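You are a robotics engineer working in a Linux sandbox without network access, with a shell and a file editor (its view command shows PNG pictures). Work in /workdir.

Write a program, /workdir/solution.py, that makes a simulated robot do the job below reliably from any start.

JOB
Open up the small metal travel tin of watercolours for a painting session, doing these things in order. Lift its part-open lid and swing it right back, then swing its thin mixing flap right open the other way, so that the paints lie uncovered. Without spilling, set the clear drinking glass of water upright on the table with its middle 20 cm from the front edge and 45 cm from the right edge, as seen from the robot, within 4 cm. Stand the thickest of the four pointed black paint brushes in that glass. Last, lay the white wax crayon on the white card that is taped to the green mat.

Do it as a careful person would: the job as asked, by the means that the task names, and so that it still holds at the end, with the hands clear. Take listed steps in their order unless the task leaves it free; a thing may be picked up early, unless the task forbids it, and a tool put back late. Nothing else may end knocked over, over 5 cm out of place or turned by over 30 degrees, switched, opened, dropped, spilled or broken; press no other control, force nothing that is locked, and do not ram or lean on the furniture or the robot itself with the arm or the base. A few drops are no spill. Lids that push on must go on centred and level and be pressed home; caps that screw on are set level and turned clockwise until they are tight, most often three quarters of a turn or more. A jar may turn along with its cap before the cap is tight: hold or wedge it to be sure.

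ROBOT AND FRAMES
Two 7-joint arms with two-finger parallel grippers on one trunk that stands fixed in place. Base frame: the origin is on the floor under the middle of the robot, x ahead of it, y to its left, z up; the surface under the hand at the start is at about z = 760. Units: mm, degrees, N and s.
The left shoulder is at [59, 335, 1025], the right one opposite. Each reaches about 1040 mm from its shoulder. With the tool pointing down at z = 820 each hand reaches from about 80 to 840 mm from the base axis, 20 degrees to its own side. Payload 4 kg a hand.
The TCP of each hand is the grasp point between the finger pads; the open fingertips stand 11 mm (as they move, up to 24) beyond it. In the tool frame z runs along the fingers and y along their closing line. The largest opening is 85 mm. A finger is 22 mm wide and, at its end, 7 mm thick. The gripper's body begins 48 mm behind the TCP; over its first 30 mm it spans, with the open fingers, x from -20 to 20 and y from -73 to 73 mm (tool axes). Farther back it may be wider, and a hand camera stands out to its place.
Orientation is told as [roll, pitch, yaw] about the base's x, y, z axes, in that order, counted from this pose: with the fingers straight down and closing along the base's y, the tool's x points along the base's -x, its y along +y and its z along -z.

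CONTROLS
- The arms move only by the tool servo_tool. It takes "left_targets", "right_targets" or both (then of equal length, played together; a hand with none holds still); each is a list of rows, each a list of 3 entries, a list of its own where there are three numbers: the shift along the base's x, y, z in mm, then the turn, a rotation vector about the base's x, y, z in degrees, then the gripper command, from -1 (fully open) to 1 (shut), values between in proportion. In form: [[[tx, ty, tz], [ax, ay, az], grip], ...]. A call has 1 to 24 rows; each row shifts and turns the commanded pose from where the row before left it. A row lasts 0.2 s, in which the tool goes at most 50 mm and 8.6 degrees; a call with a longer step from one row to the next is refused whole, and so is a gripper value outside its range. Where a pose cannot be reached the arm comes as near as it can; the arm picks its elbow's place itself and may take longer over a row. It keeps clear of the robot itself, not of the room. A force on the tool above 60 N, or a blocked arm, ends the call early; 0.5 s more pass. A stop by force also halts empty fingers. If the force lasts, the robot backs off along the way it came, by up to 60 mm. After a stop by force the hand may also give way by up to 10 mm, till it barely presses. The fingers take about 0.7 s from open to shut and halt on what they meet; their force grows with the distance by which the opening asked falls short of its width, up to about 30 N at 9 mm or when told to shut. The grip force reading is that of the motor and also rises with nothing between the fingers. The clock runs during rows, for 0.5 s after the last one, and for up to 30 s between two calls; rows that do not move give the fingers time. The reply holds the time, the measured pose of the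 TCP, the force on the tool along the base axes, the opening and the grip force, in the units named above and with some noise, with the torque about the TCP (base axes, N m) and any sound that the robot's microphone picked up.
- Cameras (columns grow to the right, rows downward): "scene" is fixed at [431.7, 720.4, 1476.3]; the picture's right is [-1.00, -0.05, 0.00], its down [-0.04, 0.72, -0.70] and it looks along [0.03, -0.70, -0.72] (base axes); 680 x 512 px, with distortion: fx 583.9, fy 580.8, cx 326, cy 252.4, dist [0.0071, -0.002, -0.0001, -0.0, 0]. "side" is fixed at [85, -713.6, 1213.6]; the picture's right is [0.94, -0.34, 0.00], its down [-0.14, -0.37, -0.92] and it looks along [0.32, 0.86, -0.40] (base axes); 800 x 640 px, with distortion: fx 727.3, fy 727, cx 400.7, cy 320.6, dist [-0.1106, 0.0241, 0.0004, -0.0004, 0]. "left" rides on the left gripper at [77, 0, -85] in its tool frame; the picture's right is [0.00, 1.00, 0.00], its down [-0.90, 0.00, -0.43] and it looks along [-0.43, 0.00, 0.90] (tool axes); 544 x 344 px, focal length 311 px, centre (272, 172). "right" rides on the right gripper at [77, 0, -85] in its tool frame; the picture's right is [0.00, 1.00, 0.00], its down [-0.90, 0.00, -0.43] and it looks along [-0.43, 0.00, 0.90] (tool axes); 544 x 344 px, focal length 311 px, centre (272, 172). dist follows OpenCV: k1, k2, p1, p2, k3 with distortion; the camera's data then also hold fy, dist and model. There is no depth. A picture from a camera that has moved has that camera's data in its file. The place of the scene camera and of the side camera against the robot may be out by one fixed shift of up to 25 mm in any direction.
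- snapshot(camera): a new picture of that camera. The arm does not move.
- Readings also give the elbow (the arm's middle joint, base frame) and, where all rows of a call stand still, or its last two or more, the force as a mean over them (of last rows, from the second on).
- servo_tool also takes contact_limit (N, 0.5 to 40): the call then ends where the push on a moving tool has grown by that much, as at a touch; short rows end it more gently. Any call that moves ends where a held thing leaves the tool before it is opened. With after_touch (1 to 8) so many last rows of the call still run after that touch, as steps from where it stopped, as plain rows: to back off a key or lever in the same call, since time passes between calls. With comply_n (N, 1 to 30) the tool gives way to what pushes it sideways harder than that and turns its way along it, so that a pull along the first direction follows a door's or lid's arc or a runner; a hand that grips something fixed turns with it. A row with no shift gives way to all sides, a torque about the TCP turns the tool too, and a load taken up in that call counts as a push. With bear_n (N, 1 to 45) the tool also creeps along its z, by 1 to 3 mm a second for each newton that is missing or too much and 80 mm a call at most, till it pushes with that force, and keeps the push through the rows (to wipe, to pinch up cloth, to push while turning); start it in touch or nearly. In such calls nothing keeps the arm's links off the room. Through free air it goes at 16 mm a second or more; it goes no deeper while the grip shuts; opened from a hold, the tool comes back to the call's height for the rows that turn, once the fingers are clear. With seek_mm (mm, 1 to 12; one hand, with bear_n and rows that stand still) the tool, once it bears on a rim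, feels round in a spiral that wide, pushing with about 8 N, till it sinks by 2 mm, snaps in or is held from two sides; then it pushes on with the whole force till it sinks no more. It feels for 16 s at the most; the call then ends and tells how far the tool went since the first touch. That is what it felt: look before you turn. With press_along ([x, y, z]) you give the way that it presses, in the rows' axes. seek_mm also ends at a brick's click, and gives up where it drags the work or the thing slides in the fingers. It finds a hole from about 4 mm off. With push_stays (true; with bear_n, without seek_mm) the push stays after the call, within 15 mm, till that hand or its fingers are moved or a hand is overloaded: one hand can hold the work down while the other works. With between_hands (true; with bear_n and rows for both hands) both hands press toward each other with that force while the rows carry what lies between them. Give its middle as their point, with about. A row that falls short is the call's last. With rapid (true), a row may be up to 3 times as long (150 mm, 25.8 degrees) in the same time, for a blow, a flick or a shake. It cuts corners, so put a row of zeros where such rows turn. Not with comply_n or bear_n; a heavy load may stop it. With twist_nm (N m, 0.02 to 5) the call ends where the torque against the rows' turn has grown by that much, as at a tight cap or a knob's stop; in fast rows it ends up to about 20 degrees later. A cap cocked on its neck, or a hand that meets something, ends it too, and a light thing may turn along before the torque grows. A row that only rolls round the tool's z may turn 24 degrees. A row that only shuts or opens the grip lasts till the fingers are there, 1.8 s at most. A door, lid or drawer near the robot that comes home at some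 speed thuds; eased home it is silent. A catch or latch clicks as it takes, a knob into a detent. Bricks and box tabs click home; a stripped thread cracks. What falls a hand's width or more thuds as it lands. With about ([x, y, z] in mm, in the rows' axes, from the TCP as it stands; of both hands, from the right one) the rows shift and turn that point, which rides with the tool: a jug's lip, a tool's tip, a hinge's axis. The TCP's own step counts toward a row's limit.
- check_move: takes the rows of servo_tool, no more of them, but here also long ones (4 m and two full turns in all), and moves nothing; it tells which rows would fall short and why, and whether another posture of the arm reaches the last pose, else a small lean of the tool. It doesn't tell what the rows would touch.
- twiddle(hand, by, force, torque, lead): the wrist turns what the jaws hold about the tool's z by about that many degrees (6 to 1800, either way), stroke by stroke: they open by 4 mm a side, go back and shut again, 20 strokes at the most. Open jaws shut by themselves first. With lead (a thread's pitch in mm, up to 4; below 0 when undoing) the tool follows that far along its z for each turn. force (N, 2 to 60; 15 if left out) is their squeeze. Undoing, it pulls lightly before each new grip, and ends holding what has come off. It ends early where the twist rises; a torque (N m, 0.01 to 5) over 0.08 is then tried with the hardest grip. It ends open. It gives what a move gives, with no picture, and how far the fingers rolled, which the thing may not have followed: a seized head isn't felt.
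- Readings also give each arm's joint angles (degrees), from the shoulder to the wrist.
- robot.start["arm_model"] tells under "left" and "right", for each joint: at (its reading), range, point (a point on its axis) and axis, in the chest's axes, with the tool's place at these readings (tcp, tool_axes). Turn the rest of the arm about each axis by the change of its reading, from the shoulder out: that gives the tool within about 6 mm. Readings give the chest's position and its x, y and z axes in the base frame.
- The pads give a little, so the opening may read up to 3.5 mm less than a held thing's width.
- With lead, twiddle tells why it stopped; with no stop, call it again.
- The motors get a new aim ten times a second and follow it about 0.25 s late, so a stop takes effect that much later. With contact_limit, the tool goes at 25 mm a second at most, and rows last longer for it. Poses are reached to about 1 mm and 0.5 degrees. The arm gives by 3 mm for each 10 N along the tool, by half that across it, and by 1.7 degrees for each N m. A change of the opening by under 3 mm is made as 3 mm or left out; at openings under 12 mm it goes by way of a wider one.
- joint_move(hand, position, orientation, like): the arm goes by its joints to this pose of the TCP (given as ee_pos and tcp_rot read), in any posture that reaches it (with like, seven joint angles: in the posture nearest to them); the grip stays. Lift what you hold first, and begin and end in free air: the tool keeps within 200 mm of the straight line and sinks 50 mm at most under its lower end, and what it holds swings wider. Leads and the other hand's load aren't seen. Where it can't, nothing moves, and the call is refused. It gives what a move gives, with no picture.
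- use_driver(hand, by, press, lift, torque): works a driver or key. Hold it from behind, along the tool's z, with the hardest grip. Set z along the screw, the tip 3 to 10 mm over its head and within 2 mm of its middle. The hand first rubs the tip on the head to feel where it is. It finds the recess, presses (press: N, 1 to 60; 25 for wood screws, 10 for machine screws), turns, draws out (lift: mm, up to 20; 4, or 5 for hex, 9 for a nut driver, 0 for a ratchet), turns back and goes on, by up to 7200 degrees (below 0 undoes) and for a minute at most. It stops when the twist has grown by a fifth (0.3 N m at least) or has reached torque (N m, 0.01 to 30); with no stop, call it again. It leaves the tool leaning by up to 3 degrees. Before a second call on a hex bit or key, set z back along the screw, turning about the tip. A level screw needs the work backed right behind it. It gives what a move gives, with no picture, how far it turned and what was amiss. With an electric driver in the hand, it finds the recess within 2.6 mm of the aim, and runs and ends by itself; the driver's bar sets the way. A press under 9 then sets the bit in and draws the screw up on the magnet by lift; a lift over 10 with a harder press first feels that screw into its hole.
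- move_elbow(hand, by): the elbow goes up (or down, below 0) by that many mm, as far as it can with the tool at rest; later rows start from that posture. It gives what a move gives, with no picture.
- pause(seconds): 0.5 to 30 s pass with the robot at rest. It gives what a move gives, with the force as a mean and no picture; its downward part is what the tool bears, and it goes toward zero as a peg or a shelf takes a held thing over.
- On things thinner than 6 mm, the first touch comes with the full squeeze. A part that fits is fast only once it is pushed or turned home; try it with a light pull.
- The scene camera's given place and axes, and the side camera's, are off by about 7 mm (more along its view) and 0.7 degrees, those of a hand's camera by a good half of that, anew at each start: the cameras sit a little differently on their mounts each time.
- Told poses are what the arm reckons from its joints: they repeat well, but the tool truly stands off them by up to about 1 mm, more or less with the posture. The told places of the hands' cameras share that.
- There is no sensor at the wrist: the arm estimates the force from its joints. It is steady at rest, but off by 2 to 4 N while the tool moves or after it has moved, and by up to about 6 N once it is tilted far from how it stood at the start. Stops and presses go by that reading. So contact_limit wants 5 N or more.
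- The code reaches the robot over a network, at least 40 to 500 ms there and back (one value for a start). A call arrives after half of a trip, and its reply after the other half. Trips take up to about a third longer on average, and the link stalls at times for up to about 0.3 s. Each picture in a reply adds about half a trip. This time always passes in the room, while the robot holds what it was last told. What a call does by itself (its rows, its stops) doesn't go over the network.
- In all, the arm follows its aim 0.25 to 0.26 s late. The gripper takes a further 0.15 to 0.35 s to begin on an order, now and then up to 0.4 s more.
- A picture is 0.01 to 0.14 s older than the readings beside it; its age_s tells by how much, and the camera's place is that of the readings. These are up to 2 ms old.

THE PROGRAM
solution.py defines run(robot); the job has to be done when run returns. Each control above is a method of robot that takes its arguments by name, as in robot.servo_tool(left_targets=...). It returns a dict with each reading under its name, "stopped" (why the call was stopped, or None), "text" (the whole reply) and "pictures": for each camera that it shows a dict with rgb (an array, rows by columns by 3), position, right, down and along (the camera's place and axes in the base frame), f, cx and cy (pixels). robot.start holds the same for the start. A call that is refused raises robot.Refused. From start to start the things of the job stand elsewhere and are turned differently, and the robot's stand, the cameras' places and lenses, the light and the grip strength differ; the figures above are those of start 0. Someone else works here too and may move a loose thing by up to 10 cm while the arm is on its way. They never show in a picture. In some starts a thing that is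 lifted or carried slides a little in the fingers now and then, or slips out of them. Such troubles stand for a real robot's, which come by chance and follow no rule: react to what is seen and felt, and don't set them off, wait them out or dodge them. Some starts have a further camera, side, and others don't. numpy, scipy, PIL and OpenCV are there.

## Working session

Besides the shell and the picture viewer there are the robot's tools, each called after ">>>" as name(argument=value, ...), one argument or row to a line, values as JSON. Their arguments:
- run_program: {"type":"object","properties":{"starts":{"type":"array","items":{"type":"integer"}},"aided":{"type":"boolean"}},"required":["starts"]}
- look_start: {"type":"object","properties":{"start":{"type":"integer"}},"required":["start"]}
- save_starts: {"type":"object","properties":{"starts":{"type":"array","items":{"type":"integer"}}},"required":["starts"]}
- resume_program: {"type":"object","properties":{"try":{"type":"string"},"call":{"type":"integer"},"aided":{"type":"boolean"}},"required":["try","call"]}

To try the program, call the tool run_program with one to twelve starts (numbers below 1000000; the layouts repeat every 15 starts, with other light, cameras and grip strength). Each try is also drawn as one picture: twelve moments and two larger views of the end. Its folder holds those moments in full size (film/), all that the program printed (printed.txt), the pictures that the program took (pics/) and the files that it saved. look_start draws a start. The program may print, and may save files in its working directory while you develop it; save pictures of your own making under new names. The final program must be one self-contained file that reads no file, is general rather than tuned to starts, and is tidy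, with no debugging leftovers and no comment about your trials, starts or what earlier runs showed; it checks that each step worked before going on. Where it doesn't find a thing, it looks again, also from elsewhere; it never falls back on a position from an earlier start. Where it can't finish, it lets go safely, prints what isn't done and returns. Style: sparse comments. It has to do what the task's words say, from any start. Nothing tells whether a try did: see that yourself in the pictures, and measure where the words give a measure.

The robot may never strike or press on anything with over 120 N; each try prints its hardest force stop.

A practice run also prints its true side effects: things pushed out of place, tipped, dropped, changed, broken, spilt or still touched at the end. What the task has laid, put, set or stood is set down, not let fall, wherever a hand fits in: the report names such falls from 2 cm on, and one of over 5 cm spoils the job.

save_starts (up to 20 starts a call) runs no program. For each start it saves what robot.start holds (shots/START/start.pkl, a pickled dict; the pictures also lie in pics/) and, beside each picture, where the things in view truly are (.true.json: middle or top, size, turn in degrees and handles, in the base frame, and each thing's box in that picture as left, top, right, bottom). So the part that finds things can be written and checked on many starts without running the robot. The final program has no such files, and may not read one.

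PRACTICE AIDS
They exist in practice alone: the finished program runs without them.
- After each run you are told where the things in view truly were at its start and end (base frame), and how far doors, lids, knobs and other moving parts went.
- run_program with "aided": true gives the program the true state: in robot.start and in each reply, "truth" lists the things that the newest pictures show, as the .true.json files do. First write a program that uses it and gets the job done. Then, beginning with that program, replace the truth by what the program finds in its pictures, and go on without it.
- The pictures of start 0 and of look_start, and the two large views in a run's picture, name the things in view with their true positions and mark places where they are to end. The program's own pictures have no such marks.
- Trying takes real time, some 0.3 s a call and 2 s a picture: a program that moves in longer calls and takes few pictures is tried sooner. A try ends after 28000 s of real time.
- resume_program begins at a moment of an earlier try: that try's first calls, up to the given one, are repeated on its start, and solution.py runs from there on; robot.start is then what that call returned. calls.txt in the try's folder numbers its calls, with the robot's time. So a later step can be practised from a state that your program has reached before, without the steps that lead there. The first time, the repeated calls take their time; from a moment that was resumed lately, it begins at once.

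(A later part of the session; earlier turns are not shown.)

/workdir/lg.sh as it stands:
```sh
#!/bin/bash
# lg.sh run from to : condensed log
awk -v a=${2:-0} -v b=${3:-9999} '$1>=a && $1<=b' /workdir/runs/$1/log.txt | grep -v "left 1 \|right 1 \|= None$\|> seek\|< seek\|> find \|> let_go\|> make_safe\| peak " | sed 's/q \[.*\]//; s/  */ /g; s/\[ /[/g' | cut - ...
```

>>> run_program(
  starts=[60,62,66,67,70,71],
  aided=true,
)

```text
start 60: the program ran to its end; ended at 596 s after 405 calls; force stops 0; side effects: none; picture: runs/014_start60/film.png
truly, at the start (base frame, mm): watercolour tin lid middle [711.0, 61.0, 809.0], turned to 70.0 degrees (shut 0.0, open 180.0); mixing flap middle [649.0, 73.0, 804.0], turned to 85.0 degrees (shut 0.0, open 180.0); brush glass middle [381.0, -238.0, 806.0], turned 127.0 degrees; front of the craft table top [405.0, 250.0, 760.0], turned -90.0 degrees; thick paint brush middle [304.0, -29.0, 766.0], turned -87.0 degrees; brush glass top [381.0, -238.0, 772.0], turned 127.0 degrees; white wax crayon middle [472.0, 290.0, 764.0], turned -120.0 degrees; watercolour card middle [747.0, 296.0, 764.0], turned -76.0 degrees; roll of paper tape middle [595.0, -260.0, 766.0], turned -90.0 degrees; colour swatch card middle [380.0, -350.0, 760.0], turned -90.0 degrees; heat tool switch middle [719.0, -353.0, 815.0], slid to 0.0 (shut 0.0, open 12.0); craft heat tool middle [700.0, -350.0, 786.0], turned 170.0 degrees; brown paint pan middle [655.0, 23.0, 766.0], turned -101.0 degrees; dark indigo paint pan middle [658.0, 39.0, 766.0], turned -101.0 degrees; dark green paint pan middle [690.0, 18.0, 766.0], turned -101.0 degrees; bottom-edge tape strip middle [679.0, 280.0, 764.0], turned -76.0 degrees
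truly, at the end (base frame, mm): watercolour tin lid middle [749.0, 54.0, 764.0], turned to 180.0 degrees (shut 0.0, open 180.0); mixing flap middle [618.0, 79.0, 771.0], turned to 180.0 degrees (shut 0.0, open 180.0); brush glass middle [473.0, -49.0, 806.0], turned 125.0 degrees; front of the craft table top [405.0, 250.0, 760.0], turned -90.0 degrees; thick paint brush middle [459.0, -83.0, 862.0], turned 65.0 degrees; brush glass top [473.0, -49.0, 772.0], turned 125.0 degrees; white wax crayon middle [745.0, 293.0, 768.0], turned 104.0 degrees; watercolour card middle [747.0, 296.0, 764.0], turned -76.0 degrees; colour swatch card middle [380.0, -350.0, 760.0], turned -90.0 degrees; roll of paper tape middle [595.0, -260.0, 766.0], turned -90.0 degrees; fine paint brush middle [672.0, 474.0, 763.0], turned 4.0 degrees
truly, parts that move: watercolour tin lid turns from 0 (shut) to 180 (open) degrees: 70 at the start, 70 to 180 on the way, 180 at the end; mixing flap turns from 0 (shut) to 180 (open) degrees: 85 at the start, 85 to 180 on the way, 180 at the end; heat tool switch slides from 0 (shut) to 12 (open) mm: 0 at the start, 0 to 0 on the way, 0 at the end; pan clip slides from 0 (shut) to 1 (open) mm: -0.1 at the start, -0.1 to -0.1 on the way, -0.1 at the end
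152 setup done [('g', 265, 535), ('c', 135, 500, 50)]
322 something is in the way of the glass
362 the brush is no longer where it was
457 stopped in row 4 (left hand): the held thing left the tool; th
596 All done.

start 62: the program ran to its end; ended at 655 s after 400 calls; force stops 0; side effects: none; picture: runs/014_start62/film.png
truly, at the start (base frame, mm): watercolour tin lid middle [711.0, 11.0, 809.0], turned to 70.0 degrees (shut 0.0, open 180.0); mixing flap middle [649.0, 23.0, 804.0], turned to 85.0 degrees (shut 0.0, open 180.0); brush glass middle [481.0, -194.0, 806.0], turned -167.0 degrees; front of the craft table top [405.0, 200.0, 760.0], turned -90.0 degrees; thick paint brush middle [445.0, 244.0, 766.0], turned -8.0 degrees; brush glass top [481.0, -194.0, 772.0], turned -167.0 degrees; white wax crayon middle [459.0, 39.0, 764.0], turned -144.0 degrees; watercolour card middle [747.0, 246.0, 764.0], turned -76.0 degrees; roll of paper tape middle [595.0, -310.0, 766.0], turned -90.0 degrees; bottom-edge tape strip middle [679.0, 230.0, 764.0], turned -76.0 degrees; brown paint pan middle [655.0, -27.0, 766.0], turned -101.0 degrees; dark indigo paint pan middle [658.0, -11.0, 766.0], turned -101.0 degrees; dark green paint pan middle [690.0, -32.0, 766.0], turned -101.0 degrees; pink paint pan middle [661.0, 5.0, 766.0], turned -101.0 degrees; red paint pan middle [693.0, -12.0, 766.0], turned -101.0 degrees; crimson paint pan middle [673.0, 67.0, 766.0], turned -101.0 degrees
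truly, at the end (base frame, mm): watercolour tin lid middle [749.0, 3.0, 764.0], turned to 180.0 degrees (shut 0.0, open 180.0); mixing flap middle [618.0, 29.0, 771.0], turned to 180.0 degrees (shut 0.0, open 180.0); brush glass middle [471.0, -98.0, 806.0], turned 139.0 degrees; front of the craft table top [405.0, 200.0, 760.0], turned -90.0 degrees; thick paint brush middle [453.0, -130.0, 862.0], turned 61.0 degrees; brush glass top [471.0, -98.0, 772.0], turned 139.0 degrees; white wax crayon middle [749.0, 245.0, 768.0], turned -77.0 degrees; watercolour card middle [748.0, 246.0, 764.0], turned -76.0 degrees; colour swatch card middle [380.0, -400.0, 760.0], turned -90.0 degrees; roll of paper tape middle [595.0, -310.0, 766.0], turned -90.0 degrees; fine paint brush middle [672.0, 423.0, 763.0], turned 4.0 degrees; heat tool switch middle [719.0, -403.0, 815.0], slid to 0.0 (shut 0.0, open 12.0)
truly, parts that move: watercolour tin lid turns from 0 (shut) to 180 (open) degrees: 70 at the start, 70 to 180 on the way, 180 at the end; mixing flap turns from 0 (shut) to 180 (open) degrees: 85 at the start, 85 to 180 on the way, 180 at the end; heat tool switch slides from 0 (shut) to 12 (open) mm: 0 at the start, 0 to 0 on the way, 0 at the end; pan clip slides from 0 (shut) to 1 (open) mm: -0.1 at the start, -0.1 to -0.1 on the way, -0.1 at the end
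57 stopped in row 9 (left hand): the held thing left the tool; th
161 setup done [('b', 235, 600, -10), ('c', 215, 440, 30)]
410 stopped in row 1 (left hand): the held thing left the tool; th
510 stopped in row 5 (right hand): the held thing left the tool; t
655 All done.

start 66: the program ran to its end; ended at 521 s after 335 calls; force stops 0; side effects: none; picture: runs/014_start66/film.png
truly, at the start (base frame, mm): watercolour tin lid middle [661.0, 11.0, 809.0], turned to 70.0 degrees (shut 0.0, open 180.0); mixing flap middle [599.0, 23.0, 804.0], turned to 85.0 degrees (shut 0.0, open 180.0); brush glass middle [374.0, -257.0, 806.0], turned -16.0 degrees; front of the craft table top [355.0, 200.0, 760.0], turned -90.0 degrees; thick paint brush middle [324.0, 50.0, 766.0], turned -51.0 degrees; brush glass top [374.0, -257.0, 772.0], turned -16.0 degrees; white wax crayon middle [381.0, 369.0, 764.0], turned 0.0 degrees; watercolour card middle [697.0, 246.0, 764.0], turned -76.0 degrees; roll of paper tape middle [545.0, -310.0, 766.0], turned -90.0 degrees; bottom-edge tape strip middle [629.0, 230.0, 764.0], turned -76.0 degrees; heat tool switch middle [669.0, -403.0, 815.0], slid to 0.0 (shut 0.0, open 12.0); craft heat tool middle [650.0, -400.0, 786.0], turned 170.0 degrees; left-edge tape strip middle [686.0, 299.0, 764.0], turned -167.0 degrees; large craft mat middle [693.0, 237.0, 761.0], turned -88.0 degrees; small craft mat middle [699.0, 246.0, 762.0], turned -76.0 degrees; crimson paint pan middle [623.0, 67.0, 766.0], turned -101.0 degrees
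truly, at the end (base frame, mm): watercolour tin lid middle [699.0, 3.0, 764.0], turned to 180.0 degrees (shut 0.0, open 180.0); mixing flap middle [568.0, 29.0, 771.0], turned to 180.0 degrees (shut 0.0, open 180.0); brush glass middle [421.0, -99.0, 806.0], turned -16.0 degrees; front of the craft table top [355.0, 200.0, 760.0], turned -90.0 degrees; thick paint brush middle [402.0, -131.0, 862.0], turned 58.0 degrees; brush glass top [421.0, -99.0, 772.0], turned -16.0 degrees; white wax crayon middle [695.0, 242.0, 768.0], turned 103.0 degrees; watercolour card middle [697.0, 246.0, 764.0], turned -76.0 degrees; colour swatch card middle [330.0, -400.0, 760.0], turned -90.0 degrees; roll of paper tape middle [545.0, -310.0, 766.0], turned -90.0 degrees; heat tool switch middle [669.0, -403.0, 815.0], slid to 0.0 (shut 0.0, open 12.0); fine paint brush middle [622.0, 423.0, 763.0], turned 4.0 degrees; craft heat tool middle [650.0, -400.0, 786.0], turned 170.0 degrees; thin paint brush middle [642.0, 415.0, 764.0], turned 7.0 degrees; medium paint brush middle [651.0, 434.0, 765.0], turned 0.0 degrees; practice card middle [610.0, 590.0, 760.0], turned -86.0 degrees
truly, parts that move: watercolour tin lid turns from 0 (shut) to 180 (open) degrees: 70 at the start, 70 to 180 on the way, 180 at the end; mixing flap turns from 0 (shut) to 180 (open) degrees: 85 at the start, 85 to 180 on the way, 180 at the end; heat tool switch slides from 0 (shut) to 12 (open) mm: 0 at the start, 0 to 0 on the way, 0 at the end; pan clip slides from 0 (shut) to 1 (open) mm: -0.1 at the start, -0.1 to -0.1 on the way, -0.1 at the end
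60 the fingers missed the crayon
152 setup done [('c', 30, 885, 60), ('b', 190, 480, 100)]
521 All done.

start 67: the program ran to its end; ended at 775 s after 426 calls; force stops 0; side effects: none; picture: runs/014_start67/film.png
truly, at the start (base frame, mm): watercolour tin lid middle [711.0, 11.0, 809.0], turned to 70.0 degrees (shut 0.0, open 180.0); mixing flap middle [649.0, 23.0, 804.0], turned to 85.0 degrees (shut 0.0, open 180.0); brush glass middle [387.0, -134.0, 806.0], turned -159.0 degrees; front of the craft table top [405.0, 200.0, 760.0], turned -90.0 degrees; thick paint brush middle [459.0, 194.0, 766.0], turned -125.0 degrees; brush glass top [387.0, -134.0, 772.0], turned -159.0 degrees; white wax crayon middle [507.0, 328.0, 764.0], turned 171.0 degrees; watercolour card middle [747.0, 246.0, 764.0], turned -76.0 degrees; roll of paper tape middle [595.0, -310.0, 766.0], turned -90.0 degrees; bottom-edge tape strip middle [679.0, 230.0, 764.0], turned -76.0 degrees; brown paint pan middle [655.0, -27.0, 766.0], turned -101.0 degrees; dark indigo paint pan middle [658.0, -11.0, 766.0], turned -101.0 degrees; dark green paint pan middle [690.0, -32.0, 766.0], turned -101.0 degrees; pink paint pan middle [661.0, 5.0, 766.0], turned -101.0 degrees; red paint pan middle [693.0, -12.0, 766.0], turned -101.0 degrees; crimson paint pan middle [673.0, 67.0, 766.0], turned -101.0 degrees
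truly, at the end (base frame, mm): watercolour tin lid middle [749.0, 3.0, 764.0], turned to 180.0 degrees (shut 0.0, open 180.0); mixing flap middle [618.0, 29.0, 771.0], turned to 180.0 degrees (shut 0.0, open 180.0); brush glass middle [470.0, -98.0, 806.0], turned -159.0 degrees; front of the craft table top [405.0, 200.0, 760.0], turned -90.0 degrees; thick paint brush middle [452.0, -130.0, 862.0], turned 60.0 degrees; brush glass top [470.0, -98.0, 772.0], turned -159.0 degrees; white wax crayon middle [750.0, 241.0, 768.0], turned 103.0 degrees; watercolour card middle [748.0, 246.0, 764.0], turned -76.0 degrees; colour swatch card middle [380.0, -400.0, 760.0], turned -90.0 degrees; roll of paper tape middle [595.0, -310.0, 766.0], turned -90.0 degrees; fine paint brush middle [672.0, 423.0, 763.0], turned 4.0 degrees; heat tool switch middle [719.0, -403.0, 815.0], slid to 0.0 (shut 0.0, open 12.0)
truly, parts that move: watercolour tin lid turns from 0 (shut) to 180 (open) degrees: 70 at the start, 70 to 180 on the way, 180 at the end; mixing flap turns from 0 (shut) to 180 (open) degrees: 85 at the start, 85 to 180 on the way, 180 at the end; heat tool switch slides from 0 (shut) to 12 (open) mm: 0 at the start, 0 to 0 on the way, 0 at the end; pan clip slides from 0 (shut) to 1 (open) mm: -0.1 at the start, -0.1 to -0.1 on the way, -0.1 at the end
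186 setup done [('g', 100, 260), ('c', 265, 450, 85), ('b', 135, 455, 92)]
495 the fingers missed the crayon
527 the fingers missed the crayon
559 the fingers missed the crayon
592 the fingers missed the crayon
624 the fingers missed the crayon
774 All done.

start 70: the program ran to its end; ended at 1556 s after 801 calls; force stops 0; side effects: none; picture: runs/014_start70/film.png
truly, at the start (base frame, mm): watercolour tin lid middle [661.0, -39.0, 809.0], turned to 70.0 degrees (shut 0.0, open 180.0); mixing flap middle [599.0, -27.0, 804.0], turned to 85.0 degrees (shut 0.0, open 180.0); brush glass middle [456.0, -475.0, 806.0], turned -70.0 degrees; front of the craft table top [355.0, 150.0, 760.0], turned -90.0 degrees; thick paint brush middle [440.0, 139.0, 766.0], turned -5.0 degrees; brush glass top [456.0, -475.0, 772.0], turned -70.0 degrees; white wax crayon middle [291.0, 155.0, 764.0], turned 80.0 degrees; watercolour card middle [697.0, 196.0, 764.0], turned -76.0 degrees; roll of paper tape middle [545.0, -360.0, 766.0], turned -90.0 degrees; bottom-edge tape strip middle [629.0, 180.0, 764.0], turned -76.0 degrees; crimson paint pan middle [623.0, 17.0, 766.0], turned -101.0 degrees; brown paint pan middle [605.0, -77.0, 766.0], turned -101.0 degrees; dark violet paint pan middle [619.0, -4.0, 766.0], turned -101.0 degrees; large craft mat middle [693.0, 187.0, 761.0], turned -88.0 degrees; small craft mat middle [699.0, 196.0, 762.0], turned -76.0 degrees; right-edge tape strip middle [711.0, 143.0, 764.0], turned -166.0 degrees
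truly, at the end (base frame, mm): watercolour tin lid middle [699.0, -47.0, 764.0], turned to 180.0 degrees (shut 0.0, open 180.0); mixing flap middle [568.0, -21.0, 771.0], turned to 180.0 degrees (shut 0.0, open 180.0); brush glass middle [423.0, -148.0, 806.0], turned -70.0 degrees; front of the craft table top [355.0, 150.0, 760.0], turned -90.0 degrees; thick paint brush middle [402.0, -179.0, 862.0], turned 54.0 degrees; brush glass top [423.0, -148.0, 772.0], turned -70.0 degrees; white wax crayon middle [480.0, 462.0, 764.0], turned 20.0 degrees; watercolour card middle [697.0, 196.0, 764.0], turned -76.0 degrees; colour swatch card middle [330.0, -450.0, 760.0], turned -90.0 degrees; roll of paper tape middle [545.0, -361.0, 766.0], turned -90.0 degrees; heat tool switch middle [669.0, -453.0, 815.0], slid to 0.0 (shut 0.0, open 12.0); fine paint brush middle [622.0, 373.0, 763.0], turned 4.0 degrees; practice card middle [610.0, 540.0, 760.0], turned -86.0 degrees; craft heat tool middle [650.0, -450.0, 786.0], turned 170.0 degrees; thin paint brush middle [642.0, 365.0, 764.0], turned 7.0 degrees; medium paint brush middle [651.0, 384.0, 765.0], turned 0.0 degrees
truly, parts that move: watercolour tin lid turns from 0 (shut) to 180 (open) degrees: 70 at the start, 70 to 180 on the way, 180 at the end; mixing flap turns from 0 (shut) to 180 (open) degrees: 85 at the start, 85 to 180 on the way, 180 at the end; heat tool switch slides from 0 (shut) to 12 (open) mm: 0 at the start, 0 to 0 on the way, 0 at the end; pan clip slides from 0 (shut) to 1 (open) mm: -0.1 at the start, -0.1 to -0.1 on the way, -0.1 at the end
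46 the fingers missed the crayon
75 stopped in row 8 (left hand): the held thing left the tool; th
186 setup done [('c', 260, 1060, 20), ('g', 60, 70)]
539 a finger met something beside the crayon
587 a finger met something beside the crayon
682 the crayon isn't in sight
756 a finger met something beside the crayon
805 a finger met something beside the crayon
952 a finger met something beside the crayon
1000 a finger met something beside the crayon
1048 a finger met something beside the crayon
1136 the crayon isn't in sight
1248 the crayon isn't in sight
1320 a finger met something beside the crayon
1368 a finger met something beside the crayon
1499 a finger met something beside the crayon
1546 a finger met something beside the crayon
1556 Not done: lay the crayon on the card

start 71: the program ran to its end; ended at 461 s after 281 calls; force stops 0; side effects: none; picture: runs/014_start71/film.png
truly, at the start (base frame, mm): watercolour tin lid middle [711.0, -39.0, 809.0], turned to 70.0 degrees (shut 0.0, open 180.0); mixing flap middle [649.0, -27.0, 804.0], turned to 85.0 degrees (shut 0.0, open 180.0); brush glass middle [429.0, -176.0, 806.0], turned -16.0 degrees; front of the craft table top [405.0, 150.0, 760.0], turned -90.0 degrees; thick paint brush middle [474.0, 101.0, 766.0], turned -90.0 degrees; brush glass top [429.0, -176.0, 772.0], turned -16.0 degrees; white wax crayon middle [454.0, 286.0, 764.0], turned -159.0 degrees; watercolour card middle [747.0, 196.0, 764.0], turned -76.0 degrees; brown paint pan middle [655.0, -77.0, 766.0], turned -101.0 degrees; dark indigo paint pan middle [658.0, -61.0, 766.0], turned -101.0 degrees; pink paint pan middle [661.0, -45.0, 766.0], turned -101.0 degrees; dark green paint pan middle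 [690.0, -82.0, 766.0], turned -101.0 degrees; roll of paper tape middle [595.0, -360.0, 766.0], turned -90.0 degrees; red paint pan middle [693.0, -62.0, 766.0], turned -101.0 degrees; orange pan of yellow paint middle [665.0, -23.0, 766.0], turned -101.0 degrees; watercolour tin middle [681.0, -33.0, 766.0], turned -101.0 degrees
truly, at the end (base frame, mm): watercolour tin lid middle [749.0, -47.0, 764.0], turned to 180.0 degrees (shut 0.0, open 180.0); mixing flap middle [618.0, -21.0, 771.0], turned to 180.0 degrees (shut 0.0, open 180.0); brush glass middle [472.0, -144.0, 806.0], turned -16.0 degrees; front of the craft table top [405.0, 150.0, 760.0], turned -90.0 degrees; thick paint brush middle [453.0, -175.0, 861.0], turned 59.0 degrees; brush glass top [472.0, -144.0, 772.0], turned -16.0 degrees; white wax crayon middle [747.0, 197.0, 768.0], turned -77.0 degrees; watercolour card middle [747.0, 196.0, 764.0], turned -76.0 degrees; colour swatch card middle [380.0, -450.0, 760.0], turned -90.0 degrees; roll of paper tape middle [595.0, -360.0, 766.0], turned -90.0 degrees; heat tool switch middle [719.0, -453.0, 815.0], slid to 0.0 (shut 0.0, open 12.0)
truly, parts that move: watercolour tin lid turns from 0 (shut) to 180 (open) degrees: 70 at the start, 70 to 180 on the way, 180 at the end; mixing flap turns from 0 (shut) to 180 (open) degrees: 85 at the start, 85 to 180 on the way, 180 at the end; heat tool switch slides from 0 (shut) to 12 (open) mm: 0 at the start, 0 to 0 on the way, 0 at the end; pan clip slides from 0 (shut) to 1 (open) mm: -0.1 at the start, -0.1 to -0.1 on the way, -0.1 at the end
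138 setup done [('g', 235, 240), ('c', 170, 725, -90)]
461 All done.
```

```bash
cd /workdir && f() { awk -v a=$2 -v b=$3 '$1>=a && $1<=b' runs/$1/log.txt | grep "$4" | sed 's/q \[.*\]//; s/  */ /g; s/(left hand)//; s/(right hand)//' | cut -c1-${5:-115}; }; f 014_start60 280 305 "\(left\|right\) [0-9]"; echo; grep -n "take_glass\|> pick" runs/014_start62/log.txt | cut -c1-150; sed -n '/> take_glass/,/< place_glass/p' runs/014_start62/log.txt | grep "right [0-9]" | sed 's/q \[.*\]//; s/  */ /g' | cut -c1-100; echo; f 014_start67 480 690 "> pick\|left 1 .*w [0-9]\.\|right 1 .*w [0-9]\." 130
```

```text
 280.9 left 5 [478.6 -2.3 847.2 142.5 0. 0.1] F [-0.9 -0.8 1.6] w 79.2 stopped in row 4 : the force on the tool cha
 283.5 left 3 [476. -3.4 847.4 142.6 0. 0.1] F [-0.7 -0.6 4.3] w 79.2 stopped in row 3 : the force on the tool chan
 286.0 left 2 [476.4 -3.1 847.4 142.6 0. 0.1] F [-0.3 0.6 2.6] w 79.2 stopped in row 2 : the force on the tool chan
 288.5 left 2 [475. -4.4 847.2 142.8 0. 0.1] F [-0.4 -1.3 3.1] w 79.2 stopped in row 2 : the force on the tool chan
 291.1 left 2 [474.6 -4.6 847.2 142.7 0.1 0.1] F [-0.4 0.5 1.7] w 79.2 stopped in row 2 : the force on the tool cha
 293.7 left 2 [473.1 -5.2 847.4 142.9 0.2 -0.1] F [-1.4 0.3 0.9] w 79.2 stopped in row 2 : the force on the tool ch
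 296.2 left 2 [471.5 -6.6 847.2 142.9 0.3 -0.1] F [ 0.1 -0.5 -1.4] w 79.2 stopped in row 2 : the force on the tool 
 298.3 left 1 [469.6 -9. 847.4 142.4 0.3 -0.1] F [ 1.6 -0.1 1.1] w 79.2 
 301.0 left 9 [468.3 -16.9 847.4 142.3 0.2 0.1] F [-0.4 0.4 3.4] w 79.2 stopped in row 3 : the force on the tool ch
 303.4 left 7 [467.8 -18.1 847.3 142.4 0.2 0.1] F [-0.5 -1.3 2.8] w 79.2 stopped in row 2 : the force on the tool c

41:  38.2  > pick (. (brush 25 0 0 29.0) left [473.3 240.8 786.1  -8.4   0.    0. ] (448.5 244.4 351.6))
83:  78.1  > pick (. (brush 25 0 0 29.0) left [537.5 154.7 786.1  -9.    0.    0. ] (512.8 158.7 351.0))
115: 116.1  > pick (. (crayon 26 0 0 26.4) left [436.9  22.9 786.1 216.4   0.    0. ] (457.8 38.4 216.4))
315: 271.9     > pick (. (crayon -3 0 0 26.4) right [ 482.7 -108.5  786.1   30.     0.     0. ] (485.3 -107.0 30.0))
349: 307.9   > take_glass (. right [ 328.5 -140.5  760. ] 16.6)
359: 320.4   < take_glass  = None
413: 356.9    > pick (. (brush 25 0 0 29.0) left [ 419.2 -174.3  786.1  198.6    0.     0. ] (442.9 -166.4 198.6))
454: 395.0   > pick (. (brush -28 180 0 30) left [378.   59.3 786.1  64.6   0.    0. ] (366.0 34.0 244.6))
510: 430.4   > pick (. (brush -28 180 0 30) left [376.6  66.3 786.1  66.6   0.    0. ] (365.5 40.6 246.6))
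572: 491.6    > pick (. (crayon 14 180 -20 26.4) right [ 458.1 -261.8  788.3 -195.   -20.     0. ] (436.3 -256.0 -15.0))
624: 533.2    > pick (. (crayon -3 180 -20 26.4) right [ 444.6 -256.9  788.3 -195.4  -20.     0. ] (439.2 -255.4 344.6))
663: 572.3   > pick (. (crayon -3 180 0 30) left [ 359.9 -254.2  786.1  166.     0.     0. ] (362.9 -254.9 346.0))
 312.4 right 17 [ 327.8 -139.7 874.6 -73.7 0.2 -0.2] F [-0.2 -0.9 2.4] w 85.1 
 317.1 right 15 [ 328.6 -139.8 829.6 -73.4 0. 0. ] F [ 1.1 0.6 -0.4] w 85.1 
 320.4 right 1 [ 328.7 -139.8 830. -73.1 0. 0.1] F [-0.8 1. 0.5] w 78.9 
 321.7 right 3 [ 328. -140.4 845.8 -73.1 0. 0.1] F [-1.8 1. -2.1] w 78.9 
 325.4 right 10 [ 365.1 -114.3 845.1 -73.1 -0.3 -0.3] F [-1.4 1.1 -4.1] w 78.9 
 328.6 right 7 [392.5 -94.3 846.2 -73. -0.1 0. ] F [-0.8 1.5 -2.6] w 78.9 
 332.4 right 10 [438. -96.5 846. -73.1 -0.1 0. ] F [ 0. -1. -0.7] w 78.9 
 335.6 right 7 [470.9 -99. 845.7 -73.1 -0.1 0. ] F [-1.5 0.9 -0.9] w 78.9 
 337.6 right 7 [470.7 -98. 830.2 -73. 0.3 0. ] F [0.9 0.1 0.4] w 78.9 
 338.7 right 1 [470.7 -98.7 828.9 -73. 0.3 0. ] F [0.4 0.5 1.8] w 85.1 
 340.1 right 4 [470.4 -98.2 864.8 -73. 0.3 0. ] F [-0.2 -1.5 1.6] w 85.1 
 342.2 right 7 [ 470.8 -98.7 1009.5 -73. 0.3 0. ] F [-1.5 2.6 1.9] w 85.1 

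 481.7 > pick (. (crayon 26 0 40 26.4) left [540.7 -52.1 787.3 84.6 40. 0. ] (536.8 -94.1 84.6))
 494.9 left 1 [540.2 -51.4 787.4 84.6 39.8 -0.1] F [ 1.8 -0.7 2.3] w 4.4 
 514.2 > pick (. (crayon 26 0 40 26.4) left [541.5 -52.2 787.3 84.2 40. 0. ] (537.2 -94.1 84.2))
 527.1 left 1 [541.1 -52.5 787.6 83.9 40. -0.5] F [ 2.1 -0.2 1.8] w 4.4 
 546.4 > pick (. (crayon 26 0 40 26.4) left [542.1 -53.1 787.3 84.6 40. 0. ] (538.2 -95.1 84.6))
 559.3 left 1 [542.7 -52.1 788. 84.8 39.5 0.3] F [1.1 1. 1.3] w 3.9 
 578.6 > pick (. (crayon 26 0 40 26.4) left [543.5 -53.3 787.3 83. 40. 0. ] (538.3 -95.1 83.0))
 591.7 left 1 [543.8 -52.3 787.5 83.2 39.6 -0.1] F [ 2. -0.2 1.4] w 4.4 
 611.0 > pick (. (crayon 26 0 40 26.4) left [545.3 -53.8 787.3 82. 40. 0. ] (539.4 -95.5 82.0))
 624.4 left 1 [545.5 -53.5 787.4 81.9 40. 0. ] F [1.9 0.1 1.4] w 4.4 
 643.7 > pick (. (crayon 14 0 40 26.4) left [544.8 -66.2 787.3 81. 40. 0. ] (540.1 -95.9 81.0))
 656.6 left 1 [545. -66.4 786.5 81.5 39.6 0.4] F [1.7 0.4 1.1] w 8.3 
 683.6 > pick (. (crayon -3 0 0 30) left [487.1 78.3 786.1 35. 0. 0. ] (489.5 80.0 35.0))
```

```bash
cd /workdir && ./lg.sh 014_start62 76 200 130 | grep -v "pic\|search\|can_go\|> lay\|> low_way\|> carry" | head -50; ls runs/014_start62/film
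```

```text
 77.3 left 4 [477.2 174.4 1007.7 158.9 21.9 0.1] F [0.9 -0.1 -0.8] w 85.1 
 78.1 refine brush (0.92 (512.8 158.7 351.0))
 78.1 < find = (512.8 158.7 351.0)
 85.9 left 30 [538. 155.2 1009.9 -8.7 0.4 -0.2] F [-1. -0.5 -0.7] w 85.1 
 89.8 left 7 [537.8 155. 811.2 -9.1 -0.1 0. ] F [1.6 -0.6 0.8] w 29.2 
 92.2 left 9 [538. 155.4 786. -9. -0.2 0. ] F [0.9 0.1 1.8] w 29.2 
 95.1 left 4 [537.5 154. 816.5 -8.6 0.2 0.2] F [0.2 0.2 -0.6] w 10.8 
 95.1 < low_way = ([535.4 122.1 815.2 -9. 0.1 0.1] [530.6 47.7 812.1 -10. 0. 0. ])
 97.0 left 6 [530.6 47.7 811.6 -9.9 -0.2 0.1] F [-0.4 -0.6 0.7] w 10.8 
 100.3 left 12 [530.7 47. 790.2 -10. -0.2 0. ] F [-0.4 0.1 0.8] w 10.8 stopped in row 12 (left hand): the force on the tool change
 101.8 left 3 [530.5 47.4 790.2 -10. -0.2 0. ] F [0.1 0.7 1.3] w 10.8 stopped in row 3 (left hand): the force on the tool changed 
 104.5 left 4 [530.4 47.9 825. -10. -0.2 0. ] F [0.1 1.5 1.4] w 28.8 
 106.8 left 8 [529.9 47.9 1010.6 -9.9 -0.2 0. ] F [-0.1 -0.2 -0.4] w 28.8 
 106.8 SETUP ('c', 215, 440, 30)
 113.4 left 26 [429.1 64.8 1007.5 143.5 22. 0. ] F [0.8 0.6 0.8] w 28.8 
 116.1 refine crayon (0.60 (457.8 38.4 216.4))
 116.1 < find = (457.8 38.4 216.4)
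 120.1 left 14 [436.8 22.8 1009.6 216.2 0.1 -0.1] F [0.3 -0.5 -1.8] w 85.1 
 123.6 left 7 [436.9 22.5 811. 216.5 0. 0. ] F [0.8 0.9 -1. ] w 26.9 
 126.1 left 9 [436.5 22.3 786.5 216.5 0. 0.1] F [0. 0.1 0.4] w 26.9 
 128.8 left 3 [436.6 23.6 816.5 216.5 0.1 0. ] F [0.4 1.2 0.2] w 8.5 
 128.8 < low_way = ([465.6 -72.4 813.4 86. 0. 0. ] [508.5 -95. 812.1 30. 0. 0. ])
 135.3 left 26 [509.2 -94.7 810.8 30.1 0. -0.1] F [0.4 -0.1 0.9] w 8.7 
 138.2 left 11 [508.6 -94.8 785.9 30. 0. -0.1] F [0.2 0.3 0.2] w 8.5 
 140.9 left 4 [508.7 -95. 821. 30. 0. -0.2] F [1.8 1. -1.5] w 26.5 
 143.2 left 8 [508.3 -94.7 1010. 30.1 0.1 -0.1] F [0.6 -0.4 -0.1] w 26.5 
 148.2 left 22 [378.6 450.2 1099.5 149.8 0.1 0. ] F [0. -0.6 0.4] w 26.5 
 154.7 left 26 [501.4 199.3 1049.5 -0.3 -0.1 0.1] F [-0.8 -0.4 0.5] w 26.5 
 161.2 right 26 [499.9 -200.7 1049.1 -0.1 0.4 0. ] F [-0.3 0.3 0.6] w 85.1 
 161.2 PRINT setup done [('b', 235, 600, -10), ('c', 215, 440, 30)]
 161.2 > survey (.)
 165.6 left 6 [299.5 249.7 1159.8 8.2 4.9 -0.2] F [-0.2 0.1 0.8] w 85.1 
 165.6 right 6 [299.6 -249.6 1160.6 -7.8 4.3 0.2] F [1.8 -0.2 0.6] w 85.1 
 171.0 left 12 [479.9 185.1 1059.7 89.9 -0.2 0.1] F [-0.1 0.5 -0.2] w 85.1 
 171.0 right 12 [480.6 -185.5 1059.4 -90.1 0.1 -0.4] F [-0.2 1.2 2.1] w 85.1 
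 176.4 left 13 [449.6 220. 1019.7 180.4 0. 0. ] F [1.1 0.8 -0.3] w 85.1 
 176.4 right 13 [449.9 -220.8 1020.7 -180.1 0.1 0. ] F [-0.7 -0.6 0.6] w 85.1 
 180.3 left 5 [619.9 170.5 1080. 180.1 24.9 0. ] F [0.5 0.9 0.9] w 85.1 
 180.3 right 5 [620.5 -168.9 1079.8 -180.2 24.7 0.1] F [-1.5 2.2 1.2] w 85.1 
 182.2 < calibrate ((. . . . . . . .) (0 1 0 1 0 1 0 1)) = ([[1. 3. -1.1 -0.4 -0.2 -0. ]
 182.2 < table_corner ((. . . . . . . .)) = (271.0 -548.0 0.00)
 182.2 < card_pose ((. . . . . . . .)) = (748.6 244.8 12.5)
 182.2 < glass_places ((. . . . . . . .) .) = ([326.5 -139.5 760. ] [355. -144. 760.] [412. -342. 760.])
 182.2 < survey = True
 182.2 > open_lid (.)
 182.2 > open_leaf (. lid)
 198.9 right 12 [379.5 -450.2 1099. -150. 0. -0.2] F [-0.3 0.8 0.7] w 85.1 
00_0s.png
01_21s.png
02_65s.png
03_90s.png
04_113s.png
05_143s.png
06_211s.png
07_265s.png
08_329s.png
09_411s.png
10_571s.png
11_655s.png
```

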